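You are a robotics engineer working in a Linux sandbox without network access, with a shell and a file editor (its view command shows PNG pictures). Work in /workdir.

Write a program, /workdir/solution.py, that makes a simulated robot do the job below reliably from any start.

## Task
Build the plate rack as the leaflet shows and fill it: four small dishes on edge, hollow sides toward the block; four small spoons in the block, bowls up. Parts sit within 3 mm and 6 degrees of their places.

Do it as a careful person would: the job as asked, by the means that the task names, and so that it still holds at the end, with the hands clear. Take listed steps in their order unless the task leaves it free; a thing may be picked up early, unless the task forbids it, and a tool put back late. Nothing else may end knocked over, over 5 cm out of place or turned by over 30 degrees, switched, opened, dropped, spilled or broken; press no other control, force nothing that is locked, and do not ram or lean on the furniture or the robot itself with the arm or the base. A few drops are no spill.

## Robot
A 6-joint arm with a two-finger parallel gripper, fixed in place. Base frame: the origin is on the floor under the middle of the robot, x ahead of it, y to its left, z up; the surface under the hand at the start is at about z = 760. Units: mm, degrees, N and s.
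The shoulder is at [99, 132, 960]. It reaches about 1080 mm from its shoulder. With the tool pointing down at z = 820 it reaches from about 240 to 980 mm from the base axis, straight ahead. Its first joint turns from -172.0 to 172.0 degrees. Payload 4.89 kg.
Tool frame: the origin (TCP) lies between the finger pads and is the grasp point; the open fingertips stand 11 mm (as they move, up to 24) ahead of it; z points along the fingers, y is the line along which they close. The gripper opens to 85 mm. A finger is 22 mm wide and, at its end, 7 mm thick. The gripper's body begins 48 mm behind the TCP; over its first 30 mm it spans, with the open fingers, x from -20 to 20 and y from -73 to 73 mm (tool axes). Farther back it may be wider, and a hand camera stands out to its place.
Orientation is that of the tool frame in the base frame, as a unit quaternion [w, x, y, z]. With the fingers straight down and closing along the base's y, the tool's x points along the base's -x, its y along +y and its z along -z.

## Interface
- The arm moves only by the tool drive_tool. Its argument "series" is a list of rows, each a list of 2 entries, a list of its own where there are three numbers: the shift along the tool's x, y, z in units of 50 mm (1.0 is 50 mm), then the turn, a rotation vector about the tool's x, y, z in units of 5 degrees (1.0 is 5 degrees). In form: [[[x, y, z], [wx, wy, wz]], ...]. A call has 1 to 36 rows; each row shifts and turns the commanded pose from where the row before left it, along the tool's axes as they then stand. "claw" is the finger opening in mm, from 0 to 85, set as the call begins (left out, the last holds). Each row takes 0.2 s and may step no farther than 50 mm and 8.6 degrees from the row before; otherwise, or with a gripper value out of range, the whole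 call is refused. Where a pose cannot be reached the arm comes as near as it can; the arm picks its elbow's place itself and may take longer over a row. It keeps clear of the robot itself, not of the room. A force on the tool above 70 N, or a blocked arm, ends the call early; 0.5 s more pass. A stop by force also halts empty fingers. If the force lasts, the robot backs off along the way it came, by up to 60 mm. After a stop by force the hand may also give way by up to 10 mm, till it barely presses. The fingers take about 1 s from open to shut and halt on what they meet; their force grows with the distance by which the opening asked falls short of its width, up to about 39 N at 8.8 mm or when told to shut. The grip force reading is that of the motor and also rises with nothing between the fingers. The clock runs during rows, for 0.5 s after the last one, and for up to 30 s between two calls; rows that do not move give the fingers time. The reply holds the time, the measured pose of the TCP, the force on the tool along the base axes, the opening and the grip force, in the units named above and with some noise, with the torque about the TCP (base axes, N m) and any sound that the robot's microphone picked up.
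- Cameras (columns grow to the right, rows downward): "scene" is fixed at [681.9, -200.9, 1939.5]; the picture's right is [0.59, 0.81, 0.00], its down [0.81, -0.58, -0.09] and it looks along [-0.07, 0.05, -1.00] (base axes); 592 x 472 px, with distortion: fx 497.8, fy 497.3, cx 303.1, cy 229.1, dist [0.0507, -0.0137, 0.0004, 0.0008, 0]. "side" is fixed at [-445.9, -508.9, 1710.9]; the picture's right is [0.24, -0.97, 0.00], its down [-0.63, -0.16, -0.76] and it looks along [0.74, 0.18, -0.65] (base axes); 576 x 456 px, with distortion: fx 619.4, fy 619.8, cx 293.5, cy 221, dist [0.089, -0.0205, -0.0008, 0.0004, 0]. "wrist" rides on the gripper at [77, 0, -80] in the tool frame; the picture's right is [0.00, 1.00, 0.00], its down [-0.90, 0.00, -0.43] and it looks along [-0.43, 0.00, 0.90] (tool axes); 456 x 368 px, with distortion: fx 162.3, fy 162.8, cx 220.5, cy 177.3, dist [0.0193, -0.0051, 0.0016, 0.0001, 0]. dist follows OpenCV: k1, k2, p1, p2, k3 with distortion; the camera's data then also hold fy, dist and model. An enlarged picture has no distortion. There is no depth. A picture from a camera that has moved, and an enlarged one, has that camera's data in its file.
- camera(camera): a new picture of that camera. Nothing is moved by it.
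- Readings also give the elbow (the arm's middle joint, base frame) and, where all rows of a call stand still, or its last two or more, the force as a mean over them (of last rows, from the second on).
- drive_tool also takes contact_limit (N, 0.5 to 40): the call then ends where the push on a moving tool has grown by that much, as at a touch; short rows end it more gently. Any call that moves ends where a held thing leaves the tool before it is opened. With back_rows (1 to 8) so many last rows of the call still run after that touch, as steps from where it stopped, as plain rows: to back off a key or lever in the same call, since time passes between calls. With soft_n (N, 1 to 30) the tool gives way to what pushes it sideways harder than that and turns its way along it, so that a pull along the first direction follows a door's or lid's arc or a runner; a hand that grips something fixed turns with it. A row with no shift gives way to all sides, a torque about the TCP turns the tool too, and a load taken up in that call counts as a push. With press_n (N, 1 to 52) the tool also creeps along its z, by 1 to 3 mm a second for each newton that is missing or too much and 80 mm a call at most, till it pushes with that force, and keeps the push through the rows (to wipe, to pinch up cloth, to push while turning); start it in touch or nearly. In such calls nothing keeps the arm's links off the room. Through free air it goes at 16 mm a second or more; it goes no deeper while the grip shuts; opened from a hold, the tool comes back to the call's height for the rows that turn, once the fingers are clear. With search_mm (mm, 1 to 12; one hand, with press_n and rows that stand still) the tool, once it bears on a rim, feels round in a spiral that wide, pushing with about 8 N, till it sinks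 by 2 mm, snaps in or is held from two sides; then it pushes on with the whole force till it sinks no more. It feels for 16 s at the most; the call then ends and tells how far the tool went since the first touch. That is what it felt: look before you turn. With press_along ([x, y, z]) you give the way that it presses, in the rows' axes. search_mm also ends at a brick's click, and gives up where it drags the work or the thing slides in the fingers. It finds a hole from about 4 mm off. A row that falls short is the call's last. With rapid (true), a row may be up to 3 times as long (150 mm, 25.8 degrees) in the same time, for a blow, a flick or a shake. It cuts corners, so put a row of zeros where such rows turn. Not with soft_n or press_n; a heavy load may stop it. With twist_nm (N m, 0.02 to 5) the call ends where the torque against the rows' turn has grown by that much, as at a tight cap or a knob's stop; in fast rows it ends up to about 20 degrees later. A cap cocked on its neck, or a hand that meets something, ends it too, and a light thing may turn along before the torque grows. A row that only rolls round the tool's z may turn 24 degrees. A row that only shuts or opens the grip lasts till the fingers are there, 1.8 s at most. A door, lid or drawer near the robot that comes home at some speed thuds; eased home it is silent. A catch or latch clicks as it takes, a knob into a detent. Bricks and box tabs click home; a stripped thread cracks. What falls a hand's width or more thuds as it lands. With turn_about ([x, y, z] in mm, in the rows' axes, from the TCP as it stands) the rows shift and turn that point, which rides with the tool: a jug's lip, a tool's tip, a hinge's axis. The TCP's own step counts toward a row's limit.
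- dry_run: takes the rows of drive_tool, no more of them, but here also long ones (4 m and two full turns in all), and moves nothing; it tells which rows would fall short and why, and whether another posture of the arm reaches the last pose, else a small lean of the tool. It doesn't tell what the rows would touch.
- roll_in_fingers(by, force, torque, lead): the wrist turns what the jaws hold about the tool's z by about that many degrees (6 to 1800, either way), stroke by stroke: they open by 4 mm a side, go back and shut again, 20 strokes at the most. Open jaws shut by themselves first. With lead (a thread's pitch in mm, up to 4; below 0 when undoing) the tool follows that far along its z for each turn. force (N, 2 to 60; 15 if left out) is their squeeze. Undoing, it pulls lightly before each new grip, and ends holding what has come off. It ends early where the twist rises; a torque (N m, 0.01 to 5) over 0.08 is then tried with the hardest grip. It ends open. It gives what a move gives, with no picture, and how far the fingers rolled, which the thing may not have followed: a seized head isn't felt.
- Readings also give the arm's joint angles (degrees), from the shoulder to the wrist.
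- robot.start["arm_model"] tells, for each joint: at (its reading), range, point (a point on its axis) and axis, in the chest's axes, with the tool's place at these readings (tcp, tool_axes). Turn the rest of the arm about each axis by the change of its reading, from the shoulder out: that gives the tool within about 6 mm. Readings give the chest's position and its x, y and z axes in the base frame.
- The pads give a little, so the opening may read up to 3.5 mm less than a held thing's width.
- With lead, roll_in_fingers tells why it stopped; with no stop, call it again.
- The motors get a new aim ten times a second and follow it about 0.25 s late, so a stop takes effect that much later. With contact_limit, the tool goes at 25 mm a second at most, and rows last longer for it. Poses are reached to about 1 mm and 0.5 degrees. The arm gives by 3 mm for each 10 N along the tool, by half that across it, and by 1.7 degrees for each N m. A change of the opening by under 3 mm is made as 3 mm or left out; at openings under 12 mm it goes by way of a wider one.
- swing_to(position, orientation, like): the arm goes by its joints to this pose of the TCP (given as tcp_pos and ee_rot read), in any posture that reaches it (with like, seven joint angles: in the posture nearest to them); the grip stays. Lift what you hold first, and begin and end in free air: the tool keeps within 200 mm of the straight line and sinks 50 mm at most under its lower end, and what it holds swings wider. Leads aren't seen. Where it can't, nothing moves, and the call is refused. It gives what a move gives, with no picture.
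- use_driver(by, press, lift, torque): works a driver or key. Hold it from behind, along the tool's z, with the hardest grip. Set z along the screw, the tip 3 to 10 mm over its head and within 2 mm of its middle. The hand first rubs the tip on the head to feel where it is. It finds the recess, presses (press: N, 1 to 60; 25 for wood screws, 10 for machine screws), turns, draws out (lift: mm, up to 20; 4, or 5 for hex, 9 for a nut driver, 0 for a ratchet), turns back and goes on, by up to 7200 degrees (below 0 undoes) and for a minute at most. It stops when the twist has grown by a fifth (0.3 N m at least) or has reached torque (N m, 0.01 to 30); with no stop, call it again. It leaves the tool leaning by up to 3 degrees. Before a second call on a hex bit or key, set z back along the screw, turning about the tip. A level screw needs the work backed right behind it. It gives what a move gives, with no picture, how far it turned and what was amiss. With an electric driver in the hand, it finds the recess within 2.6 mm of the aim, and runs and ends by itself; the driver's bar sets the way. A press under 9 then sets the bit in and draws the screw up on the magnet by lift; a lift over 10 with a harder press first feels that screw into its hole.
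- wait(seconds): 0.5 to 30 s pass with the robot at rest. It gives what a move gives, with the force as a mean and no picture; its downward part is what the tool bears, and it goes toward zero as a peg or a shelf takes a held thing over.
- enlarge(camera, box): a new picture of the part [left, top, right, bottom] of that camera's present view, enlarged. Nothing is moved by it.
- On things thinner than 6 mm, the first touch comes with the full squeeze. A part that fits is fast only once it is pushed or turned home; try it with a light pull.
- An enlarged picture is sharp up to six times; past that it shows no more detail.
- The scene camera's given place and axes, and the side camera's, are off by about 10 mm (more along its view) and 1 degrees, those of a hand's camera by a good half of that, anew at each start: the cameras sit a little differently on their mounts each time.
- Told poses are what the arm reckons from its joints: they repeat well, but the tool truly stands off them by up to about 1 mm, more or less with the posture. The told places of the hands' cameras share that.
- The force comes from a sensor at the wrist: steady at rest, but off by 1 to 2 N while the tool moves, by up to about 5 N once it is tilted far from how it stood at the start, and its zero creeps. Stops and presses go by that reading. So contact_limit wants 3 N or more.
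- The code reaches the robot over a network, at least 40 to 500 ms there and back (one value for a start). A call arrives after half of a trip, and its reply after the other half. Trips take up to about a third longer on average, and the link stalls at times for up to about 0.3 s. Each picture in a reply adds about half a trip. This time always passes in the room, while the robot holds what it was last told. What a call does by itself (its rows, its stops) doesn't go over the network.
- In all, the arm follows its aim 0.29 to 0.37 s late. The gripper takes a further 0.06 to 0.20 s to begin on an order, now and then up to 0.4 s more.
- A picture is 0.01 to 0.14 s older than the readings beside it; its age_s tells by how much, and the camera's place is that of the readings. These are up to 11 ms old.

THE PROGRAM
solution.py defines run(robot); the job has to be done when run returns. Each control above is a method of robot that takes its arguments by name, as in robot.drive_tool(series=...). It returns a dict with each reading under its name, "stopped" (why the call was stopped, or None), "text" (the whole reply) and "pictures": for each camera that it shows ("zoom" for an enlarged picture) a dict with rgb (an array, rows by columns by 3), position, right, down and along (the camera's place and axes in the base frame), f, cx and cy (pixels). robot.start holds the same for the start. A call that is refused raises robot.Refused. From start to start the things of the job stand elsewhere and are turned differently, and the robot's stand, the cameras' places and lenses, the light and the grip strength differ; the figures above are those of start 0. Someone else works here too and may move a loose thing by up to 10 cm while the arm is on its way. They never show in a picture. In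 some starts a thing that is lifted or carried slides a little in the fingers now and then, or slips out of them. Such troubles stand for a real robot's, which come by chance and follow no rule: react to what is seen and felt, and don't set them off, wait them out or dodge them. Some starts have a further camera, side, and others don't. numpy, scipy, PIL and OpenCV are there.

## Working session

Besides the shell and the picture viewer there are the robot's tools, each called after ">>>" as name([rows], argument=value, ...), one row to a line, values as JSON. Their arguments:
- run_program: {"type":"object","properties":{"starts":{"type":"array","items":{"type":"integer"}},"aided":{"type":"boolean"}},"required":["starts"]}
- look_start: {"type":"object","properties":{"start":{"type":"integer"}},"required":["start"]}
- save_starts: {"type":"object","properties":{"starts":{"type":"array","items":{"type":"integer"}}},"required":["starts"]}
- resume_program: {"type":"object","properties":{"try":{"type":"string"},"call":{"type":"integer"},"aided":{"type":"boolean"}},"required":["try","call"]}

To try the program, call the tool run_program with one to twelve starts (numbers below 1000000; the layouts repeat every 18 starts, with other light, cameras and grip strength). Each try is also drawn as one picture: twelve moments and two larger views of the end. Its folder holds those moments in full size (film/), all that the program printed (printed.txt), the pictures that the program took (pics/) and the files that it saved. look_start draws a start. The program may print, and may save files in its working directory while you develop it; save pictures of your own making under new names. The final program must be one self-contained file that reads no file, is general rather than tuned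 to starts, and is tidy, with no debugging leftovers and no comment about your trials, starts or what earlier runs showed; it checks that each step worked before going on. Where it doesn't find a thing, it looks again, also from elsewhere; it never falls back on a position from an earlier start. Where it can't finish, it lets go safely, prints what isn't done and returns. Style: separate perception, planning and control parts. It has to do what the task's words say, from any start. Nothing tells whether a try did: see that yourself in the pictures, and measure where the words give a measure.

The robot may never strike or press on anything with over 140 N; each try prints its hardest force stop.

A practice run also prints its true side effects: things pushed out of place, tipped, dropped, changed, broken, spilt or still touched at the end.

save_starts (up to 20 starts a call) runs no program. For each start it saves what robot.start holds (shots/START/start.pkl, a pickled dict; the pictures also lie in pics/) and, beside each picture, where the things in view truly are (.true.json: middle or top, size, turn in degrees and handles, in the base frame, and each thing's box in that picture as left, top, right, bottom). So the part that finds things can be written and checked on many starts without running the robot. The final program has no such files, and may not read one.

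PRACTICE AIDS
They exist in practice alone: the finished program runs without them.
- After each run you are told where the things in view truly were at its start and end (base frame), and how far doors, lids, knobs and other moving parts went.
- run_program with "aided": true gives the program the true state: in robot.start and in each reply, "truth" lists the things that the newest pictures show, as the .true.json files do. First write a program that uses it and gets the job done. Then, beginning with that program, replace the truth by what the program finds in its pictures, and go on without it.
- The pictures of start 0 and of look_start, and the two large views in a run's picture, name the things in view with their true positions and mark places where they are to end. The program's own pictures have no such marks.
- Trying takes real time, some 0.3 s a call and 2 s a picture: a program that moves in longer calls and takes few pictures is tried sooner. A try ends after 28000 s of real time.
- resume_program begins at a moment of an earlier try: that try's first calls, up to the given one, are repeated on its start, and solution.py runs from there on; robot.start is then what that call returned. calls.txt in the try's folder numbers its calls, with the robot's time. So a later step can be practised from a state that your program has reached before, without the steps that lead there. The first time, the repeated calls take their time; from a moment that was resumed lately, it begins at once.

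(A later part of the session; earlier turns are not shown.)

```bash
cd /workdir && cat src/20_perception.py src/22_search.py
```

```text
# ----------------------------------------------------------------------------------------
# Perception: cameras, and outlines fitted to the edges in their pictures
# ----------------------------------------------------------------------------------------


def sample(image, pixels):
    pixels = pixels.astype(np.float32)
    return cv2.remap(image, pixels[..., 0], pixels[..., 1], cv2.INTER_LINEAR, borderMode=cv2.BORDER_CONSTANT)


def gradients(rgb):
    """The slopes of brightness and colour along a picture's columns and rows."""
    light = np.sqrt(cv2.GaussianBlur(rgb.astype(np.float32), (0, 0), 0.8) + 4)
    mix = (2 * light - light.mean(2, keepdims=True)) / np.float32(np.sqrt(3))
    return [cv2.Sobel(mix, cv2.CV_32F, dx, 1 - dx, ksize=3) / 8 for dx in (1, 0)]


class View:
    """A picture with its camera's pose; one from the hand also knows the tool's pose and opening."""

    def __init__(self, picture, eye, tool=None, opening=None):
        self.rgb = np.ascontiguousarray(np.asarray(picture['rgb'])[..., :3])
        self.eye, self.tool, self.opening = eye, tool, opening
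        self.size = np.array(self.rgb.shape[1::-1])
        self.focal = np.array([picture['f'], picture.get('fy', picture['f'])])
        self.centre = np.array([picture['cx'], picture['cy']])
        self.lens = np.asarray(picture.get('dist', np.zeros(5)), float)

    @cached_property
    def slopes(self):
        return gradients(self.rgb)

    def project(self, points):
        local = apply(inverse(self.eye), points)
        flat = local[..., :2] / np.maximum(local[..., 2:], 1.0)
        if self.lens.any():
            k1, k2, p1, p2, k3 = self.lens
            x, y = flat[..., 0], flat[..., 1]
            square = np.minimum(x * x + y * y, 4.0)
            gain = 1 + square * (k1 + square * (k2 + square * k3))
            flat = np.stack([x * gain + 2 * p1 * x * y + p2 * (square + 2 * x * x),
                             y * gain + 2 * p2 * x * y + p1 * (square + 2 * y * y)], -1)
        return self.centre + self.focal * flat

    def on_plane(self, pixels, plane):
        """Where the pixels' rays meet the x-y plane of a pose."""
        flat = (np.atleast_2d(pixels) - self.centre) / self.focal
        if self.lens.any():
            flat = cv2.undistortPoints(flat[:, None], np.eye(3), self.lens)[:, 0]
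        rays = np.c_[flat, np.ones(len(flat))] @ self.eye[:3, :3].T
        lengths = (plane[:3, 3] - self.eye[:3, 3]) @ plane[:3, 2] / (rays @ plane[:3, 2])
        return self.eye[:3, 3] + rays * lengths[:, None]

    def shows(self, points):
        """Which points are in the picture and not behind the fingers."""
        pixels = self.project(points)
        shown = (pixels > 2).all(-1) & (pixels < self.size - 3).all(-1)
        shown &= unit(points - self.eye[:3, 3]) @ self.eye[:3, 2] > 0.3
        if self.opening is None:
            return shown
        local, eye = (apply(inverse(self.tool), p) for p in (points, self.eye[:3, 3]))
        for x in (13, 6, 0, -6, -12):
            share = (x - eye[0]) / np.minimum(local[..., 0] - eye[0], -1e-6)
            crossing = eye + share[..., None] * (local - eye)
            back = fingertip(self.opening) - crossing[..., 2]
            aside = np.abs(crossing[..., 1]) - self.opening / 2
            thickness = np.interp(back, [6, 8, 36, 42, 50], [9.5, 16, 18, 40, 70])
            shown &= ~((share < 1) & (back > -2) & (aside < thickness) & ((aside > -1.5) | (back > 36)))
        return shown


def edge_strength(slopes, normals, floor=0.15):
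    """From 0 to 1, how clearly the slopes run across an edge and not along it."""
    slope_x, slope_y = slopes
    x, y = normals[..., :1], normals[..., 1:]
    across = np.linalg.norm(slope_x * x + slope_y * y, axis=-1)
    along = np.linalg.norm(slope_y * x - slope_x * y, axis=-1)
    excess = np.maximum(across - along, 0)
    return 0.9 * excess ** 2 / (excess ** 2 + floor ** 2) + 0.1 * np.minimum(excess, 1)


def nearby_edges(view, rows, reach, keep=5):
    """For the shown rows of a placed outline: which they are, the way across them, and the
    offsets and strengths of the best edges along that way."""
    points, tangents, radii = rows[:, :3], rows[:, 3:6], rows[:, 6:]
    across = np.cross(tangents, unit(points - view.eye[:3, 3]))
    sines = np.linalg.norm(across, axis=1)
    across /= sines[:, None] + 1e-9
    shown = (sines > 0.12) & view.shows(points + across * radii) & view.shows(points - across * radii)
    points, tangents, radii, across = points[shown], tangents[shown], radii[shown], across[shown]
    if not shown.any():
        return shown, across, np.zeros((0, keep)), np.zeros((0, keep))
    pixels = view.project(points)
    along = unit(view.project(points + 0.1 * tangents) - pixels)[:, None]
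    normals = along[..., ::-1] * [1, -1]
    scales = ((view.project(points + 0.1 * across) - pixels) * normals[:, 0]).sum(1, keepdims=True) / 0.1
    step = min(0.7 / np.median(np.abs(scales)), reach / 3)
    offsets = np.arange(-np.ceil(reach / step) - 1, np.ceil(reach / step) + 2) * step

    def slopes(aside):
        spots = pixels[:, None] + (scales * (offsets + aside))[..., None] * normals
        return np.array([sum(sample(slope, spots + k * along) for k in (-2, 0, 2)) / 3 for slope in view.slopes])

    if radii.any():
        left, right = slopes(radii), slopes(-radii)
        profile = np.sqrt(edge_strength(left, normals) * edge_strength(right, normals))
        profile = np.minimum(profile, edge_strength((left - right) / 2, normals))
    else:
        profile = edge_strength(slopes(0), normals)
    before, here, after = profile[:, :-2], profile[:, 1:-1], profile[:, 2:]
    peaks = np.where((here > before) & (here >= after), here, 0)
    best = np.argsort(-peaks * (1 - 0.2 * np.abs(offsets[1:-1]) / reach), axis=1)[:, :keep]
    before, here, after, peaks = (np.take_along_axis(a, best, 1) for a in (before, here, after, peaks))
    between = np.clip(0.5 * (before - after) / np.minimum(before - 2 * here + after, -1e-9), -0.5, 0.5)
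    return shown, across, offsets[1:-1][best] + step * between, peaks


class Fit(NamedTuple):
    """A pose, how well the shown outline lies on edges there (0 to 1), and how much of it was shown."""
    pose: np.ndarray
    quality: float
    shown: int


def best_of(fits):
    return max(fits, key=lambda result: result.quality)


def fit(views, outline, guess, spread, reaches=(8, 3, 1.5), tolerance=0.5, about=None):
    """Moves an outline onto the pictures' edges.

    The spread tells how far the guess may be off, as three shifts and three turns in the axes
    of the pose 'about' (the guess itself if there is none).
    """
    about = guess if about is None else about
    own, lengthwise = inverse(about) @ guess, np.abs(outline[:, 3]) > 0.7
    outline = moved_outline(own, outline)
    basis = np.diag(np.asarray(spread, float))[np.asarray(spread) > 0]
    state, identity, chance = np.zeros(len(basis)), np.eye(len(basis)), np.random.default_rng(0)
    for reach in reaches:
        rows = moved_outline(about @ nudge(state @ basis), outline)
        motions = np.stack([apply(about @ nudge((state + 1e-3 * e) @ basis), outline[:, :3]) - rows[:, :3]
                            for e in identity], -1) / 1e-3
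        found = [nearby_edges(view, rows, reach) for view in views]
        slopes = np.concatenate([np.einsum('ni,nik->nk', across, motions[shown]) for shown, across, _, _ in found])
        offsets = np.concatenate([edges[2] for edges in found]) + (slopes @ state)[:, None]
        weights = np.concatenate([edges[3] for edges in found])
        if len(slopes) < 8 or weights.sum() < 1:
            return Fit(guess, 0.0, len(slopes))

        def support(states, width):
            return weights * np.exp(-0.5 * (((states @ slopes.T)[:, :, None] - offsets) / width) ** 2)

        def merit(states, width):
            return support(states, width).max(2).sum(1) - (states ** 2).sum(1)

        width, states = max(tolerance, reach / 10), state[None]
        if reach != reaches[-1]:
            picks = chance.choice(offsets.size, (500, len(basis)), p=(weights / weights.sum()).ravel())
            a, b = slopes[picks // offsets.shape[1]], offsets.ravel()[picks][..., None]
            drawn = np.linalg.solve(a.transpose(0, 2, 1) @ a + identity * width ** 2, a.transpose(0, 2, 1) @ b)
            states = np.r_[states, drawn[..., 0]]
            states = states[np.argsort(-merit(states, 2 * width))[:24]]
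        for soft in width * np.array([2, 1.5, 1, 1, 1, 1]):
            backing = support(states, soft)
            weight, offset = backing.max(2), offsets[np.arange(len(offsets)), backing.argmax(2)]
            normal = (slopes.T * weight[:, None]) @ slopes + 2 * soft ** 2 * identity
            states = np.linalg.solve(normal, ((weight * offset) @ slopes)[..., None])[..., 0]
        state = states[np.argmax(merit(states, width))]
    backing = support(state[None], width).max(2)[0]
    lengthwise = np.concatenate([lengthwise[edges[0]] for edges in found])
    shares = [backing[group].mean() for group in (lengthwise, ~lengthwise) if group.sum() >= 4]
    return Fit(about @ nudge(state @ basis) @ own, len(shares) / np.sum(1 / np.maximum(shares, 1e-6)), len(slopes))


class Survey:
    """Pictures laid onto level planes round a spot, where outlines are sought at any place and turn.

    A crisp survey keeps only the crests of the edges.
    """

    CELL = 2.5

    def __init__(self, views, centre, radius, crisp=False):
        self.views, self.crisp, self.spectra = views, crisp, {}
        self.count = fft.next_fast_len(int(2 * radius / self.CELL))
        self.corner = np.asarray(centre[:2], float) - self.count * self.CELL / 2

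    def edges(self, rgb):
        """The edges of a picture, as complex numbers with twice their direction."""
        slope_x, slope_y = gradients(rgb)
        field = (slope_x + 1j * slope_y) ** 2 @ np.ones(3, np.float32)
        power = np.abs(field)
        if not self.crisp:
            return field / (power + 0.03)
        crest = np.maximum(np.sqrt(power) - cv2.GaussianBlur(np.sqrt(power), (0, 0), 1.5), 0)
        return field / (power + 1e-9) * crest / (crest + 0.02)

    def spectrum(self, height):
        """The transform of the edges on one plane."""
        if height not in self.spectra:
            few = self.count // 6
            steps = ((np.arange(few) + 0.5) * self.count / few - 0.5) * self.CELL
            x, y = np.meshgrid(self.corner[0] + steps, self.corner[1] + steps)
            points = np.dstack([x, y, np.full_like(x, height)])
            total, cover = np.zeros((self.count, self.count), np.complex64), 0.15
            for view in self.views:
                weight = view.shows(points) * unit(view.eye[:3, 3] - points)[..., 2] ** 3
                if weight.any():
                    pixels = cv2.resize(view.project(points).astype(np.float32), total.shape)
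                    weight = cv2.resize(weight.astype(np.float32), total.shape)
                    total += weight * self.edges(sample(view.rgb, pixels))
                    cover += weight
            self.spectra[height] = fft.fft2(total / cover)
        return self.spectra[height]

    def candidates(self, outline, rest, turns, count):
        """The likeliest poses of an outline that lies as 'rest' tells, turned about the vertical, with their scores.

        Edges that run on beyond the outline's ends count against it.
        """
        rows = moved_outline(rest, outline)
        rows = rows[np.abs(rows[:, 5]) < 0.95]
        heights = np.round(rest[2, 3] / 4) * 4 + np.round((rows[:, 2] - rest[2, 3]) / 12) * 12
        length, best, best_turn = np.ptp(rows[:, 0]) + 8, -np.inf, 0
        for degrees in turns:
            product = 0
            for height in np.unique(heights):
                template = np.zeros((self.count, self.count), np.complex64)
                for offset, weight in ((0, 1), (length, -0.25), (-length, -0.25)):
                    layer = moved_outline(turn(UP, degrees) @ shift(offset, 0, 0), rows[heights == height])
                    cells = np.round(layer[:, :2] / self.CELL).astype(int) % self.count
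                    np.add.at(template, (cells[:, 1], cells[:, 0]), weight * (layer[:, 4] - 1j * layer[:, 3]) ** 2)
                product = product + self.spectrum(height) * fft.fft2(template).conj()
            score = fft.ifft2(product).real / (rows[:, 3:5] ** 2).sum()
            best, best_turn = np.maximum(best, score), np.where(score > best, degrees, best_turn)
        peaks = np.argwhere(best == ndimage.maximum_filter(best, 9))
        peaks = peaks[np.argsort(-best[tuple(peaks.T)])[:count]]
        return [(best[row, column], shift(*self.corner + self.CELL * np.array([column, row]), 0)
                 @ turn(UP, best_turn[row, column]) @ rest) for row, column in peaks]


class Lie(NamedTuple):
    """A way to lie on the table: the poses above it, the turns to try, how loosely such a pose holds,
    and the least quality of a true fit."""
    poses: list
    turns: range
    spread: tuple
    least: float


def toppled(*entries):
    """The poses of a divider whose top bar and leg tips are at these heights."""
    return [shift(0, 0, bar) @ turn(EX, np.degrees(np.arccos((bar - tips) / LEG))) for bar, tips in entries]


def slanted(*entries):
    """Poses at these heights, with their x axes sloping by these angles."""
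    return [shift(0, 0, height) @ turn(EY, degrees) for height, degrees in entries]


LAID_OUT = {
    BASE: Lie([shift(0, 0, BASE_HEIGHT)], range(0, 180, 3), (4, 4, 0, 0, 0, 2), 0.45),
    LEAFLET: Lie([np.eye(4)], range(0, 360, 3), (5, 5, 0, 0, 0, 2), 0.36),
    BLOCK: Lie([shift(0, 0, 64)], range(0, 180, 5), (4, 4, 4, 4, 4, 3), 0.52),
    DISH: Lie([shift(0, 0, 25)], range(1), (8, 8, 4, 6, 6, 0), 0.48),
    SPOON: Lie([shift(0, 0, 19)], range(0, 360, 5), (4, 3, 3, 0, 2, 3), 0.55),
    DIVIDER: Lie([shift(0, 0, 134)], range(0, 180, 5), (4, 4, 3, 3, 1, 2), 0.35)}
FALLEN = {
    DIVIDER: Lie(toppled((4, 4), (16, 16), (28, 28), (28, 4), (4, 28), (52, 14), (76, 14), (100, 14),
                         (124, 14), (139, 18)),
                 range(0, 360, 6), (5, 8, 5, 6, 3, 6), 0.42),
    BLOCK: Lie(slanted((62, 0), (72, 0), (82, 0), (92, 0), (74, 12), (88, 12)),
               range(0, 360, 6), (4, 4, 5, 8, 5, 3), 0.5),
    DISH: Lie(slanted((18, 0), (28, 0), (40, 0), (152, 0), (30, 10), (38, 20), (48, 35), (62, 55), (72, 75), (150, 20)),
              range(0, 360, 15), (8, 8, 6, 8, 8, 0), 0.48),
    SPOON: Lie(slanted((3, 0), (11, 0), (21, 0), (30, 0), (82, 0), (11, 8), (23, 8), (21, 16), (40, 32), (60, 55),
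                       (11, -8), (23, -8), (21, -16), (40, -32), (60, -55)),
               range(0, 360, 5), (4, 3, 5, 10, 5, 3), 0.52)}
LEANING = Lie([], range(0), (2, 2, 1.5, 1.5, 1, 2), 0.39)   # a divider that leans on a standing one

SURE = 1.0  # the quality of a thing that was laid down or seen on the rack


class Thing:
    """A thing of some kind in a pose; if it was found in pictures, how it lies and how good the fit was."""

    def __init__(self, kind, where, lie=None, quality=0.0):
        self.kind, self.pose, self.lie, self.quality = kind, where, lie, quality

    @property
    def points(self):
        return apply(self.pose, self.kind.outline[:, :3])

    @property
    def fallen(self):
        return self.lie is not LAID_OUT[self.kind]

    def overlaps(self, other):
        """Tells whether another thing of its kind has most of its edges in common with it."""
        return other.kind is self.kind and np.median(cdist(self.points, other.points).min(1)) < 6

    def clashes(self, others):
        """Tells whether it shares so much of its edges or of its room with other things that it can't be real."""
        points, akin = self.points, [other.points for other in others if other.kind is self.kind]
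        if akin and np.mean(cdist(points, np.concatenate(akin)).min(1) < 6) > 0.25:
            return True
        points = np.r_[points[::3], apply(self.pose, self.kind.balls[:, :3])]
        return np.mean(distances(balls(points, 0), bulk_of(others)) < -5) > 0.05


def bulk_of(things):
    return [solid for thing in things for solid in thing.kind.bulk(thing.pose)]


def edge_on(view, kind, where):
    """Tells whether a view shows a thing so nearly edge on that any long edge fits it."""
    return abs(unit(apply(inverse(where), view.eye[:3, 3]) - kind.middle) @ kind.normal) < 0.11


def examine(views, kind, lie, guess):
    """The thing that far views show near a guess."""
    points = apply(guess, kind.outline[:, :3])
    views = [view for view in views if view.shows(points).mean() > 0.3 and not edge_on(view, kind, guess)]
    if len(views) < 2:
        return Thing(kind, guess, lie)
    result = fit(views, kind.outline, guess, lie.spread, (2 * lie.spread[0] + 2, 5, 3), 1.2)
    return Thing(kind, result.pose, lie, result.quality / (1 + 0.3 * len(points) / max(result.shown, 1)))


def greyness(views, points):
    """From 0 to 1, how free of colour the views are at the points: steel is, wood and boards are not."""
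    samples = [sample(view.rgb, view.project(points)[None])[0, view.shows(points)] for view in views]
    colours = np.concatenate(samples) + 10.0
    return np.sum(colours.min(1) / colours.max(1)) / max(len(colours), 1)


def find(survey, kind, lie, table, count, others=()):
    """The things of a kind that lie in that way in a survey, beside the others that are known, the surest first."""
    guesses = [entry for rest in lie.poses
               for entry in survey.candidates(kind.outline, shift(0, 0, table) @ rest, lie.turns, 2 * count)]
    if kind in STEEL:
        guesses = [(score * greyness(survey.views, apply(guess, kind.balls[:, :3])), guess) for score, guess in guesses]
    guesses.sort(key=lambda entry: -entry[0])
    free = (guess for _, guess in guesses if not Thing(kind, guess).clashes(others))
    things = [examine(survey.views, kind, lie, guess) for guess in itertools.islice(free, count + 2 * len(lie.poses))]
    return sorted((thing for thing in things if thing.quality > lie.least), key=lambda thing: -thing.quality)


def measure(views, thing):
    """The best fit of a thing in near views, from its pose and from those that are easily taken for it."""
    guesses = [thing.pose]
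    if thing.kind is DIVIDER and thing.pose[2, 2] < 0.5:
        guesses.append(thing.pose @ turn_at([0, 0, -CROSSBAR / 2], EX, 180))
    if thing.kind is SPOON and thing.fallen:
        guesses += [thing.pose @ turn(EX, degrees) for degrees in (-60, -30, 30, 60, 90)]
    result = best_of(fit(views, thing.kind.outline, guess, thing.lie.spread) for guess in guesses)
    return fit(views, thing.kind.outline, result.pose, thing.lie.spread) if thing.fallen else result


def fit_rack(views, base, built):
    """The base near the pose that it had."""
    outline = rack_outline(built, apply(inverse(base), np.mean([view.eye[:3, 3] for view in views], axis=0)))
    return fit(views, outline, base, (3, 3, 0, 0, 0, 1))


def held_outline(kind, where, view):
    """What a view shows of a thing in the fingers."""
    if kind is DISH:
        return dish_profile(apply(inverse(where), view.eye[:3, 3]))
    return HELD_SPOON if kind is SPOON else kind.outline


def fit_held(view, kind, where, play):
    """The pose of a thing in the fingers: near where it sat, slid along where that shows, or else turned."""
    pads = apply(inverse(where) @ view.tool, [[0, 0, fingertip(0) - 6]])
    about, play = where @ shift(kind.outline[cdist(pads, kind.outline[:, :3]).argmin(), :3]), np.array(play)

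    def attempt(slip, spread=play, reaches=(8, 3, 1.5)):
        guess = about @ nudge(slip) @ inverse(about) @ where
        result = fit([view], held_outline(kind, guess, view), guess, spread, reaches, about=about)
        return result._replace(quality=0.0) if kind is DIVIDER and edge_on(view, kind, result.pose) else result

    def improved(best, others, margin):
        others = [other._replace(quality=other.quality * np.sqrt(min(other.shown / max(best.shown, 1), 1)))
                  for other in others]
        return best_of([best] + [other for other in others if other.quality > max(best.quality + margin, 0.4)])

    ways = {BLOCK: [-UP], SPOON: [EX, -EX]}.get(kind, [])
    slides = [np.r_[length * way, 0, 0, 0] for way in ways for length in (4, 8, 12)]
    best = improved(attempt(np.zeros(6)), map(attempt, slides), 0.1)
    for turns, looseness, reaches in ((range(-16, 17, 4), 1, (8, 3, 1.5)), (range(-48, 49, 12), 3, (20, 8, 3, 1.5))):
        if best.quality < 0.45:
            spread = play * np.where(play > 0.6, looseness, 1)
            slips = [np.eye(6)[axis] * degrees for axis in (3, 4, 5) if play[axis] > 1.5 for degrees in turns]
            best = improved(best, (attempt(slip, spread, reaches) for slip in slips), 0.15)
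    return best


STANDING = {DIVIDER: 0.26, BLOCK: 0.35, DISH: 0.41, SPOON: 0.33}   # the least quality of a true fit on the rack


def fit_standing(views, place, base):
    """A part in its place on the rack, where it may lean a little; a dish leans back on a divider."""
    where, kind, spread = base @ place.pose, place.kind, (1.5, 1.5, 1.5, 2.5, 2.5, 2)
    foot = pose(base[:3, :3], [*where[:2, 3], base[2, 3] + place.sunk])
    if kind is DISH:
        where, spread = where @ turn_at([-RIM, 0, 0], EY, 4), (1.5, 1.5, 1, 0, 1, 1)
    rows = above(base[2, 3] + (RIM if kind is DISH else place.sunk), where, kind.outline)
    return fit(views, rows, where, spread, (9, 4, 1.5), about=foot)


def fit_leaning(views, support, table):
    """A divider that leans on a standing one.  Its legs stand beside the sockets, so it is the higher of the two."""
    foot, fits = frame([*apply(support, -LEG * UP)[:2], table + BASE_HEIGHT], UP, support[:3, 0]), []
    for degrees in (-21, -13, -5, 5, 13, 21):
        about = foot @ shift(0, LEG * np.sin(np.radians(degrees)) - 2 * np.sign(degrees), 0)
        result = fit(views, WIRES, about @ turn(EX, degrees) @ shift(0, 0, LEG), (5, 5, 1.5, 3, 1.5, 4), about=about)
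        raised = apply(result.pose, -LEG * UP)[2] > foot[2, 3] - HOLE_DEPTH / 2
        fits.append(result._replace(quality=result.quality * raised))
    return best_of(fits)


class Sighting(NamedTuple):
    """The bare base in a picture: its pose, the holes that show, and their middles in that picture."""
    view: View
    pose: np.ndarray
    holes: np.ndarray
    pixels: np.ndarray


def sight_base(view, spot):
    """Seeks the pattern of the base's holes among the dark dots on the level plane round a spot."""
    reach = 330
    origin = spot - [reach, reach, 0]
    cells = np.dstack([*np.meshgrid(*[np.arange(2 * reach)] * 2), np.zeros((2 * reach, 2 * reach))])
    flat = sample(view.rgb, view.project(origin + cells))
    ground = cv2.medianBlur(flat, 21).astype(np.float32) + 1
    wood = (ground[..., 0] > 1.5 * ground[..., 2]).astype(np.float32)
    dark = wood * np.maximum(1 - flat[..., 0] / ground[..., 0], 0)
    dots = cv2.GaussianBlur(dark, (0, 0), 2) - cv2.GaussianBlur(dark, (0, 0), 4)
    peaks = (dots == ndimage.maximum_filter(dots, 13)) & (dots > 0.03)
    spots = cells[peaks] @ [1, 1j, 0]
    first, second = np.nonzero(np.abs(np.abs(spots - spots[:, None]) / (2 * HOLE_Y) - 1) < 0.06)
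    if not 0 < len(first) < 30000:
        return None
    factors = (spots[second] - spots[first]) / (2j * HOLE_Y)
    origins = (spots[first] + spots[second]) / 2 - factors * DIVIDER_ROW[2]

    def read(image, points):
        places = origins[:, None] + factors[:, None] * (points @ [1, 1j, 0])
        return ndimage.map_coordinates(image, [places.imag, places.real], order=1), places

    hits, places = read(np.exp(-(ndimage.distance_transform_edt(~peaks) / 5) ** 2), HOLES)
    wooden = read(wood, corners([-125, -80, -35, 40, 90, 135], [-20, 20], [0]))[0].mean(1)
    best = np.argmax(hits.mean(1) + 0.4 * wooden)
    seen = hits[best] > 0.4
    if seen.sum() < 9 or wooden[best] < 0.6:
        return None
    middles = np.array([dot_middle(dark, [place.real, place.imag]) for place in places[best, seen]])
    where = frame(origin + [origins[best].real, origins[best].imag, 0], UP, [factors[best].real, factors[best].imag, 0])
    return Sighting(view, where, HOLES[seen], view.project(origin + np.c_[middles, np.zeros(len(middles))]))


def dot_middle(dark, middle):
    offsets = np.dstack(np.meshgrid(*[np.linspace(-8, 8, 33)] * 2))
    for radius in (8, 6, 5, 5):
        patch = sample(dark, middle + offsets) * (np.linalg.norm(offsets, axis=2) < radius)
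        weight = np.clip(patch / (patch.max() + 1e-9), 0.25, 0.65) - 0.25
        middle = middle + np.einsum('ij,ijk->k', weight, offsets) / (weight.sum() + 1e-9)
    return middle


def calibrate(sightings, base):
    """The camera's mount and the base's pose that explain the holes in several views, and the error left."""
    def poses(state):
        return HAND_CAMERA @ nudge(state[:6]), base @ nudge([*state[6:9], 0, 0, state[9]])

    def errors(state):
        mount, where = poses(state)
        parts = [state[:6] / [30, 30, 30, 5, 5, 5], state[8:9] / 3]
        for view, _, holes, pixels in sightings:
            view.eye = view.tool @ mount
            distance = np.linalg.norm(view.eye[:3, 3] - apply(where, holes.mean(0)))
            parts.append(((view.project(apply(where, holes)) - pixels) * distance / view.focal).ravel())
        return np.concatenate(parts)

    state = least_squares(errors, least_squares(errors, np.zeros(10)).x, loss='soft_l1', f_scale=0.3).x
    return *poses(state), np.percentile(np.abs(errors(state)), 90)
```

```bash
cd /workdir && cat src/30_planning.py
```

```text
# ----------------------------------------------------------------------------------------
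# Planning: the arm's postures, what is in its way, routes and grasps
# ----------------------------------------------------------------------------------------


class Posture(NamedTuple):
    angles: np.ndarray      # the first joint, the wrist's pitch and roll, and the last joint
    limbs: np.ndarray       # balls that cover the arm
    spare: float            # the angle that is left to the nearest limit


class Kinematics:
    """The arm with its elbow up, from the model that the robot gives of itself."""

    STRETCHED, FOLDED = 11, 162.5   # the elbow's useful range: folded further, the forearm meets the shoulder

    def __init__(self, start):
        model = start['arm_model']
        chest = pose(np.array(start['chest axes']).T, start['chest position'])
        self.foot, shoulder, _, elbow, forearm, link, wrist = apply(chest, model['point'])
        left = chest[:3, :3] @ model['axis'][1]
        self.shoulder_side, self.elbow_side, self.wrist_side = (np.array([shoulder, elbow, wrist]) - self.foot) @ left
        self.upper_arm = np.linalg.norm(np.cross(elbow - shoulder, left))
        self.forearm = np.linalg.norm(np.cross(forearm - elbow, left))
        pointing = chest[:3, :3] @ model['axis'][6]
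        self.link = np.linalg.norm(np.cross(wrist - link, pointing))
        self.hand = (apply(chest, model['tcp']) - link) @ pointing
        self.low, self.high = np.delete(np.array(model['range']), 2, 0).T
        self.stand = [Solid(shift(self.foot - 50 * UP), (72, 72, 120), True),
                      Solid(shift(self.foot - [110, 0, 260]), (210, 130, 100))]

    @staticmethod
    def attitude(angles):
        swing, pitch, roll, spin = angles
        return turn(UP, swing) @ turn(EY, -pitch) @ turn(EX, roll) @ TOOL_DOWN @ turn(UP, spin)

    def posture(self, tool):
        """The arm's posture at a pose of the tool, or None if that is out of its range."""
        x, z = tool[:3, 0], tool[:3, 2]
        wrist = tool[:3, 3] - self.hand * z - self.foot
        reach = np.hypot(wrist[0], wrist[1])
        if reach < self.wrist_side + 40:
            return None
        swing = bearing(wrist) - np.degrees(np.arcsin(self.wrist_side / reach))
        ahead, left = heading(swing), heading(swing + 90)
        roll = np.degrees(np.arcsin(np.clip(z @ left, -1, 1)))
        if abs(roll) > 80:
            return None
        link = unit(np.cross(z, left))
        pitch = bearing([link @ ahead, link[2]])
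        spin = bearing([-link @ x, np.cross(link, z) @ x])
        joint = wrist - self.link * link
        span = np.hypot(joint @ ahead, joint[2])
        bend = (span ** 2 - self.upper_arm ** 2 - self.forearm ** 2) / (2 * self.upper_arm * self.forearm)
        if abs(bend) >= 1:
            return None
        bend = np.arccos(bend)
        lean = np.arctan2(joint @ ahead, joint[2])
        lean -= np.arctan2(np.sin(bend), self.upper_arm / self.forearm + np.cos(bend))
        joints = np.array([swing, np.degrees(lean), np.degrees(bend), np.degrees(lean + bend) + pitch, 90 + roll, spin])
        spare = min(*joints - self.low, *self.high - joints, joints[2] - self.STRETCHED, self.FOLDED - joints[2],
                    75 - abs(roll))
        if spare < -3:
            return None
        elbow = self.upper_arm * (np.sin(lean) * ahead + np.cos(lean) * UP)
        end = joint - (self.wrist_side - self.elbow_side) * left
        limbs = np.r_[beads(self.shoulder_side * left, elbow + self.shoulder_side * left, 9, 55),
                      beads(elbow + self.elbow_side * left, end, 11, 43),
                      beads(end - 22 * left, joint, 5, 44),
                      beads(joint - 22 * link, wrist, 4, 44)]
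        return Posture(np.array([swing, pitch, roll, spin]), moved_balls(shift(self.foot), limbs), spare)


def gap_between(first, second):
    apart_by = np.linalg.norm(first[:, None, :3] - second[None, :, :3], axis=2)
    return (apart_by - first[:, None, 3] - second[None, :, 3]).min()


class Planner:
    """Judges poses and finds routes among the solids that it is given, for the arm and its load."""

    def __init__(self, kinematics, solids, load=None):
        self.kinematics, self.solids, self.load = kinematics, solids, load

    def clearance(self, tool, extras=None):
        """The least gap that the arm leaves, with further balls that ride with the tool.

        A joint's limit counts like a thing in the way.  The load's gap counts twice, so that it is carried low.
        """
        posture = self.kinematics.posture(tool)
        if posture is None:
            return -np.inf
        limbs = posture.limbs
        hand = moved_balls(tool, PALM if extras is None else np.r_[PALM, extras])
        gaps = [distances(np.r_[limbs[9:], hand], self.solids).min(),
                distances(np.r_[limbs[16:], hand], self.kinematics.stand).min(),
                gap_between(limbs[:20], hand[3:]),
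                gap_between(limbs[:9], np.r_[limbs[24:], hand[:3]]) + 10,
                8 * (posture.spare - 4)]
        if self.load:
            carried = moved_balls(tool @ self.load.pose, self.load.kind.balls)
            gaps += [2 * distances(carried, self.solids + self.kinematics.stand).min(),
                     gap_between(limbs[:20], carried)]
        return min(gaps)

    def lifted(self, tool, height):
        """The pose raised to the height, and drawn in toward the robot as far as its reach demands."""
        raised = shift(0, 0, max(height - tool[2, 3], 0)) @ tool
        for back in range(0, 300, 15) if height > tool[2, 3] else []:
            choice = shift(-back * level(tool[:3, 3] - self.kinematics.foot)) @ raised
            posture = self.kinematics.posture(choice)
            if posture and posture.spare > 7:
                return choice
        return raised

    def path(self, start, goal, height, bulge):
        """Poses that rise to the height, cross while the wrist turns, and sink, with eased corners."""
        ends = [self.kinematics.posture(tool) for tool in (start, goal)]
        a, b = start[:3, 3], goal[:3, 3]
        spin = apart(start, goal)[1] if None in ends else np.abs(ends[1].angles - ends[0].angles)[1:].sum()
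        over_a, over_b = (self.lifted(tool, height)[:3, 3] for tool in (start, goal))
        middle = (over_a + over_b) / 2 + bulge * level(a + b)
        keys = np.c_[[a, over_a, middle, over_b, b], [0, 0, 0.5, 1, 1]]
        steps = np.diff(keys, axis=0)
        times = np.r_[0, np.cumsum(np.maximum(np.linalg.norm(steps[:, :3], axis=1) / 38, steps[:, 3] * spin / 6))]
        marks = np.linspace(0, times[-1], int(np.ceil(times[-1])) + 1)
        keys = np.array([np.interp(marks, times + 1e-9 * np.arange(5), column) for column in keys.T]).T
        keys = ndimage.convolve1d(np.r_[keys, keys[-1:]], [0.25, 0.5, 0.25], axis=0, mode='nearest')
        poses = []
        for *place, share in keys:
            attitude = blend(start, goal, share) if None in ends else \
                self.kinematics.attitude((1 - share) * ends[0].angles + share * ends[1].angles)
            poses.append(pose(attitude[:3, :3], place))
        return poses

    def routes(self, start, goal, extras):
        """Free routes between two poses, the short and roomy ones first."""
        limits = [max(self.clearance(tool, extras), -60) for tool in (start, goal)]
        if limits[1] < -2:
            return
        top = max(start[2, 3], goal[2, 3])
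        shapes = [(-np.inf, 0)] + [(top + rise, bulge) for bulge in (0, -90, 90)
                                   for rise in (0, 20, 45, 80, 130, 200, 300)]
        tight = []
        for shape in shapes:
            poses = self.path(start, goal, *shape)
            checked = poses + [blend(a, b, 0.5) for a, b in zip([start] + poses, poses)]
            wanted = np.full(len(checked), 30.0)
            for end, limit in zip((start, goal), limits):
                aside = [np.hypot(*(tool - end)[:2, 3]) + 2 * apart(end, tool)[1] for tool in checked]
                wanted = np.minimum(wanted, limit + np.array(aside) / 4 - 2)
            gaps = np.array([self.clearance(tool, extras) for tool in checked])
            if np.all(gaps >= wanted):
                yield poses
            elif np.all(gaps >= np.minimum(wanted, 10)):
                tight.append((np.min(gaps - wanted), poses))
        for _, poses in sorted(tight, key=lambda entry: -entry[0]):
            yield poses

    def viewpoints(self, mount, target, distance, count, extras):
        """Sets of poses that see the target from so many sides, the nearest and most upright first."""
        slants = [(0, 0)] + [(degrees, way) for degrees in (20, 40) for way in range(0, 360, 45)]
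        wishes = sorted(itertools.product((0, 180, 45, -45, 90, -90, 135, -135), slants),
                        key=lambda wish: min(abs(wish[0]), 190 - abs(wish[0])) + 3 * wish[1][0])
        for further, (spin, (degrees, way)) in itertools.product((0, 80, 170), wishes):
            middle = turn(heading(way), degrees) @ frame([0, 0, 0], -UP, -level(target)) @ turn(UP, spin)
            tools = [view_pose(mount, target, distance + further, middle @ turn(heading(360 * side / count), 14))
                     for side in range(count)]
            if all(self.clearance(tool, extras) > 22 for tool in tools):
                yield tools

    def vantages(self, mount, target, distance, azimuth, extras):
        """Poses that look down on the target at a slant, from about that direction."""
        for slant, aside, spin in itertools.product((45, 35, 25), (0, 12, -12), (0, 180, 60, -60, 120, -120)):
            way = heading(azimuth + aside)
            attitude = turn(np.cross(UP, way), slant) @ frame([0, 0, 0], -UP, -way) @ turn(UP, spin)
            tool = view_pose(mount, target, distance, attitude)
            if self.clearance(tool, extras) > 22:
                yield tool

    def circuit(self, mount, target, distance, extras):
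        """Poses that see the target from all round, with the hand turned in different ways and looking past it."""
        for index, (spin, glance) in enumerate(((-80, 20), (0, -20), (0, 20), (80, 20), (150, -20))):
            upright = frame([0, 0, 0], -UP, -level(target)) @ turn(UP, spin)
            for tilt, aside in itertools.product((25, 12), (0, 40, -40, 80, -80, 120, -120)):
                attitude = turn(heading(bearing(target) + 144 * index + aside), tilt) @ upright
                tool = view_pose(mount, target, distance, attitude) @ turn_at(mount[:3, 3], EX, glance)
                if self.clearance(tool, extras) > 22:
                    yield tool
                    break


def view_pose(mount, target, distance, attitude):
    """The tool's pose that shows the target clear of the fingers, along the attitude's z."""
    axes = (attitude @ turn(EY, 6))[:3, :3]
    return pose(axes, target - distance * attitude[:3, 2] - axes @ mount[:3, 3])


class Bench:
    """What is known of the table: the base with the parts on it, the leaflet, and the loose things."""

    def __init__(self):
        self.table, self.base, self.leaflet = TABLE, None, None
        self.built, self.loose, self.row = [], [], [-350, 350]
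        self.vacated, self.phantoms, self.failed_grasps = [], [], []

    def free_places(self, kind=None):
        return [place for place in PLACES if kind in (None, place.kind) and place not in self.built]

    def next_place(self):
        """The leaflet's order; spoons go in from the robot's side, so the farthest slot comes first."""
        places = self.free_places(self.free_places()[0].kind)
        return max(places, key=lambda place: np.linalg.norm((self.base @ place.pose)[:2, 3]) * (place.kind is SPOON))

    def rack(self):
        return [Thing(BASE, self.base)] + [Thing(place.kind, self.base @ place.pose) for place in self.built]

    def doubts(self, thing):
        """How often a near look showed no such thing there."""
        return sum(map(thing.overlaps, self.phantoms))

    def failures(self, tool):
        """How often a grasp with the tool about there came to nothing."""
        gaps = (apart(tool, other) for other in self.failed_grasps)
        return sum(distance < 25 and angle < 8 for distance, angle in gaps)

    def lacks(self, kind):
        return sum(thing.kind is kind and not self.doubts(thing) for thing in self.loose) < len(self.free_places(kind))

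    def known(self):
        return self.rack() + [Thing(LEAFLET, self.leaflet)] + self.loose

    def leans(self, thing):
        """Tells whether it is a fallen divider that stands with its top bar close to that of a standing one."""
        others = [other for other in self.loose if not other.fallen] + self.rack()
        near = any(other.kind is DIVIDER and apart(other.pose, thing.pose)[0] < 20 for other in others)
        return thing.lie is LEANING or thing.lie is FALLEN[DIVIDER] and thing.pose[2, 2] > 0.85 and near

    def admit(self, things):
        """Takes up those of the things, which are of one kind, that are likeliest to be real and meant for the rack."""
        for thing in sorted(things, key=lambda thing: thing.lie.least - thing.quality + 0.2 * self.doubts(thing)):
            aside, behind, _ = apply(inverse(self.leaflet), thing.points.mean(0))
            wanted = sum(other.kind is thing.kind for other in self.loose) <= len(self.free_places(thing.kind))
            if wanted and thing.quality > thing.lie.least and behind < 250 and not thing.clashes(self.known()):
                self.loose.append(thing)
                self.row.append(aside)

    def things(self, *without):
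        """The solids of all that stands up from the table."""
        if self.leaflet is None:
            return [Solid(shift(0, 0, self.table), (3000, 3000, LEAFLET_HEIGHT + 10))]
        return self.outskirts() + bulk_of(thing for thing in self.known() if thing not in without)

    def outskirts(self):
        """The table behind the leaflet and beyond the ends of the row of parts counts as cluttered."""
        return [Solid(self.leaflet @ shift(x, y, 0), (500, 500, LEAFLET_HEIGHT))
                for x, y in ((min(self.row) - 650, 470), (max(self.row) + 615, 470), (0, 790))]

    def solids(self, *without):
        boards = Solid(shift(0, 0, self.table + BOARD - 100), (3000, 3000, 100))
        sockets = [SOCKETS._replace(pose=thing.pose @ SOCKETS.pose) for thing in self.vacated if thing.kind is DIVIDER]
        return [boards] + sockets + self.things(*without)


class Grasp(NamedTuple):
    """The tool's pose on a thing, the thing's pose in the tool once it is lifted, and what speaks against it."""
    tool: np.ndarray
    held: np.ndarray
    opening: float
    cost: float
    slack: float = 3    # how far short of that pose the hand may be stopped
    nips: tuple = ()    # the openings through which strong fingers shut while it begins to rise
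    rough: bool = False  # whether it is left to chance how the thing sits in the fingers


def firm_grasp(tool, *details):
    return Grasp(tool, inverse(tool), *details)


def on_bar(spot, lean, pitch, way, depth):
    attitude = turn(EX, lean) @ frame([0, 0, 0], -UP, way) @ turn(EY, pitch)
    return shift(spot) @ attitude @ shift(0, 0, depth - fingertip(0))


def shallow_grasps(where):
    """With the very fingertips on the top bar of a leaning divider, so as to leave out the bar close under it."""
    for lean, way in itertools.product((24, -24), (EX, -EX)):
        yield firm_grasp(on_bar([0, 0, 0], lean, 0, way, 6.5), 16, 0, 1.5)


def divider_grasps(where):
    """On the top bar, leaning so that the camera sees the legs; one that lies flat is pinched from above."""
    for side, way in itertools.product((1, -1), (EX, -EX)):
        for pitch in (0, 20, -20):
            yield firm_grasp(on_bar([0, 0, 0], 24 * side, pitch, way, 18), 20, abs(pitch) / 3)
        for x, lean in itertools.product((0, 28, -28), (35, 45, 55, 65, 75)):
            yield firm_grasp(on_bar([x, 0, 0], lean * side, 0, way, 16), 16, lean / 5 + abs(x) / 7, 9)
        for x, z, lean in itertools.product((0, 28, -28), (0, -CROSSBAR), range(50, 131, 10)):
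            tool = on_bar([x, 0, z], lean * side, 0, way, 8)
            slant = angle_between((where @ tool)[:3, 2], -UP)
            if slant < 25:
                yield firm_grasp(tool, 16, (8 if z else 45) + slant / 2 + abs(x) / 7, 6.3)


def divider_rests(bench):
    """Flat on the base's free half, with the top bar jutting out over an edge, where a finger can get under it."""
    return [frame([*bar, WIRE], outward, np.cross(outward, UP))
            for bar, outward in (((80, 100), EY), ((80, -100), -EY), ((186, 0), EX))]


def block_rests(bench):
    """Beside the base, away from its free half, and not so far in front of the leaflet that the table may end there."""
    rests = [shift(x, y, BLOCK_HEIGHT - BASE_HEIGHT) for x in (-110, -70, 270) for y in (-140, 140)]
    return [rest for rest in rests if (inverse(bench.leaflet) @ bench.base @ rest)[1, 3] > -255]


def spoon_rests(bench):
    """Where spoons were laid out."""
    return [inverse(bench.base) @ thing.pose for thing in bench.vacated if thing.kind is SPOON]


def block_grasps(where):
    for pitch, offset, way in itertools.product((0, 20, -20), (0, 25, -25), (EX, -EX)):
        tool = frame([offset, 0, -4], -UP, way) @ turn(EY, pitch)
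        yield firm_grasp(tool, 58, abs(pitch) / 4 + abs(offset) / 4)


def dish_grasps(where, opening=16):
    """On the brim, which turns flat to the pads; where the dish lies flat, one finger reaches low under it."""
    for tilt, direction, side in itertools.product((48, 70, 90), range(0, 360, 12), (1, -1)):
        sin, cos, outward = np.sin(np.radians(tilt)), np.cos(np.radians(tilt)), heading(direction)
        along, across = -(sin * outward + cos * UP), cos * outward - sin * UP
        middle, depth = ((RIM + BRIM) * cos + 1.5 * sin) / 2, (90 - tilt) / 8.5 - BRIM * sin - 0.5
        tool = frame(middle * across + (depth - fingertip(opening)) * along, along, side * np.cross(across, along))
        held = frame([0, -side, fingertip(2) + BRIM + 0.5], -side * EY, -UP)
        slant = angle_between((where @ tool)[:3, 2], -UP)
        if slant < 62:
            cost = abs(tilt - angle_between(where[:3, 2], UP) - 48) / 4 - 20 * (where[2, :3] @ outward)
            yield Grasp(tool, held, opening, cost, 3.5, (7.5, 4.4) if tilt < 60 else ())


def spoon_grasps(where, opening=19):
    """On the edges of the handle, leaning over the bowl; else a pinch from above, however it is rolled."""
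    def on_handle(x, tilt, way):
        along = rotation(EY * tilt) @ -UP
        corner = FINGER_WIDTH / 2 * abs(along[0])
        height = min(1, corner - 5)
        return frame([x, 0, height] - fingertip(opening) * along, along, way), (height - corner - 1.5) / along[2]

    for twin, tilt in itertools.product(SPOON.twins, (50, 55, 45, 60)):
        if abs(where[2, 1]) < 0.4 and (where @ twin)[2, 2] > -0.2:
            tool, slack = on_handle(-19, tilt, UP)
            yield firm_grasp(twin @ tool, opening, abs(tilt - 50) / 2, slack)
    unrolled = turn(EX, np.degrees(np.arctan2(-where[2, 1], where[2, 2])))
    for x, tilt, way in itertools.product((-19, -48, 8), (0, 25, -25), (EX, -EX)):
        tool, slack = on_handle(x, tilt, way)
        cost = 8 + abs(tilt) / 4 + abs(x + 10) / 8
        yield Grasp(unrolled @ tool, inverse(tool), opening, cost, slack + 5 * abs(where[2, 1]), rough=True)


class Handling(NamedTuple):
    """How a kind of part is taken and set down."""
    grasps: Callable
    width: tuple        # the least and greatest opening at which the fingers hold it
    play: tuple         # how far it may sit off in the fingers: shifts and turns in its own axes
    way_in: tuple       # steps from clear of the rack to just over its seat: along the base, and up
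    push: float         # the force with which it may be pushed in
    search: float       # how far round the hand may feel for its seat
    short: float        # how far above its place the hand has to stop
    slack: float        # how much higher still it may be let go
    release: float      # the opening that lets it go
    lift: float = 35    # how far it is raised before it is carried
    tries: tuple = ((0, 0),) * 4    # offsets along and across the base; a wide one only feels how low the part hangs
    rests: Callable = lambda bench: []  # gives poses, in the base's axes, in which it can lie to be taken anew


OVER = 4    # how far over the mouth of its seat a part is brought before it is felt down
HANDLING = {
    DIVIDER: Handling(divider_grasps, width=(4, 6.7), play=(2, 0.4, 1, 2, 1, 0.2),
                      way_in=((0, 32), (0, HOLE_DEPTH + OVER)),
                      push=8, search=2.5, short=-3, slack=6, release=14, rests=divider_rests,
                      tries=((0, 0), (9, 0), (0, 0), (0, 0), (0, 0))),
    BLOCK: Handling(block_grasps, width=(37.5, 42), play=(2, 0.3, 2, 0.3, 2, 0.2),
                    way_in=((0, 30), (0, DOWEL_HEIGHT + OVER)),
                    push=8, search=2.5, short=-3, slack=4.5, release=60, rests=block_rests),
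    DISH: Handling(dish_grasps, width=(1.2, 3.5), play=(0, 0, 0.3, 0.5, 0.5, 2),
                   way_in=((-6.7, 135), (-6.7, 106.5), (3.8, 106), (3.3, 14), (0, 12)),
                   push=8, search=0, short=-4, slack=16, release=12.5, lift=95),
    SPOON: Handling(spoon_grasps, width=(8.5, 12.5), play=(2, 0.3, 0.3, 0.5, 2, 0.5),
                    way_in=((0, 70), (0, SLOT_DEPTH + OVER)),
                    push=4, search=0, short=4, slack=16, release=19, rests=spoon_rests,
                    tries=((0, 0), (-1, 0), (1, 0), (0, -1.5), (0, 1.5), (-1.8, 0), (1.8, 0), (0, -3), (0, 3)))}


class Plan(NamedTuple):
    """A grasp, the motions that raise the thing, and its goal in the base's axes: its place, or else a rest."""
    merit: float
    grasp: Grasp
    way_up: list
    goal: np.ndarray
    direct: bool


def way_up(kind, where, direct):
    """A lying divider would turn in the fingers, so on the way to its place it is first tipped up on its legs."""
    slant, motions = angle_between(where[:3, 2], UP), [np.eye(4)]
    if kind is DIVIDER and direct and slant > 30:
        motions = [shift(0, 0, 3) @ turn_at(apply(where, -LEG * UP), np.cross(where[:3, 2], UP), degrees)
                   for degrees in np.linspace(0, slant - 25, 6)[1:]]
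    return motions + [shift(0, 0, 25) @ motions[-1]]


class GraspPlanner:
    """Finds the ways to take one loose thing, as if some others were gone."""

    def __init__(self, kinematics, bench, thing, *gone):
        self.kinematics, self.bench, self.thing, self.kind = kinematics, bench, thing, thing.kind
        self.planner, self.others = Planner(kinematics, bench.solids(thing, *gone)), bench.things(thing, *gone)

    def room_to_take(self, where, grasp, motions):
        tool, clearance = where @ grasp.tool, self.planner.clearance
        shallow = tool @ shift(0, 0, -grasp.slack)
        ground = min(self.bench.table + BOARD, self.kind.lowest(where))
        if apply(shallow, finger_corners(grasp.opening))[:, 2].min() < ground - 1:
            return -np.inf
        jaws = np.r_[fingers(grasp.opening), fingers(grasp.opening) * [1, 0, 1, 1]]
        return min(clearance(tool) + 8, clearance(tool @ shift(0, 0, -40)),
                   clearance(shift(0, 0, 105) @ motions[-1] @ tool),
                   *(clearance(motion @ tool) + 8 for motion in motions[2:-1:2]),
                   2 * distances(moved_balls(shallow, jaws), self.others).min() + 16)

    def room_to_set(self, tool, grasp):
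        clearance = self.planner.clearance
        return min(clearance(shift(0, 0, 20) @ tool, fingers(grasp.opening)) + 10, clearance(tool) + 8,
                   clearance(tool @ shift(0, 0, -30)) + 25, clearance(shift(0, 0, 130) @ tool))

    def between(self, where, goals, direct):
        """The plans that bring the thing from a pose to one of the goals, each with its cost; the best first."""
        plans, motions = [], way_up(self.kind, where, direct)
        leans = where is self.thing.pose and self.bench.leans(self.thing)
        for grasp in (shallow_grasps if leans else HANDLING[self.kind].grasps)(where) if goals else []:
            if direct and grasp.rough:
                continue
            taking, room = where @ grasp.tool, self.room_to_take(where, grasp, motions)
            failures = self.bench.failures(taking) + 0.6 * self.bench.failures(taking @ turn(UP, 180))
            for (cost, goal), twin in itertools.product(goals if room > 4 else [], self.kind.twins):
                setting = self.bench.base @ goal @ twin @ inverse(grasp.held)
                least = min(room, self.room_to_set(setting, grasp), 28)
                if least > 4:
                    first, last = (self.kinematics.posture(tool).angles[1:] for tool in (taking, setting))
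                    effort = np.abs(last - first).sum() / 50 + (abs(first[2]) + abs(last[2])) / 100
                    merit = least - effort - cost - grasp.cost - 12 * failures
                    plans.append(Plan(merit, grasp, motions, goal @ twin, direct))
        return sorted(plans, key=lambda plan: -plan.merit)

    def gap(self, goal, solids):
        return distances(moved_balls(self.bench.base @ goal, self.kind.balls), solids).min()

    def free_rests(self):
        rests = HANDLING[self.kind].rests(self.bench)
        return [rest for rest in rests if self.gap(shift(0, 0, 5) @ rest, self.others) > 3]

    def plans(self, place):
        """The plans for a place; a thing that no good grasp takes there goes to a rest from which one does."""
        base, loose = self.bench.base, bulk_of(thing for thing in self.bench.loose if thing is not self.thing)
        goals, rests = [(0, place.pose)] if self.gap(place.pose, loose) > 0 else [], self.free_rests()
        plans = self.between(self.thing.pose, goals, True)
        rested = any(apart(base @ rest, self.thing.pose)[0] < 12 for rest in rests)
        if plans and plans[0].merit > (-25 if rested else -5):
            return plans
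        onward = [(15 - plan.merit, rest) for rest in rests for plan in self.between(base @ rest, goals, True)[:1]]
        plans += self.between(self.thing.pose, sorted(onward, key=lambda entry: entry[0])[:4], False)
        return sorted(plans, key=lambda plan: -plan.merit)

    def asides(self):
        """The plans that only get the thing out of the way."""
        return self.between(self.thing.pose, [(0, rest) for rest in self.free_rests()], False)
```

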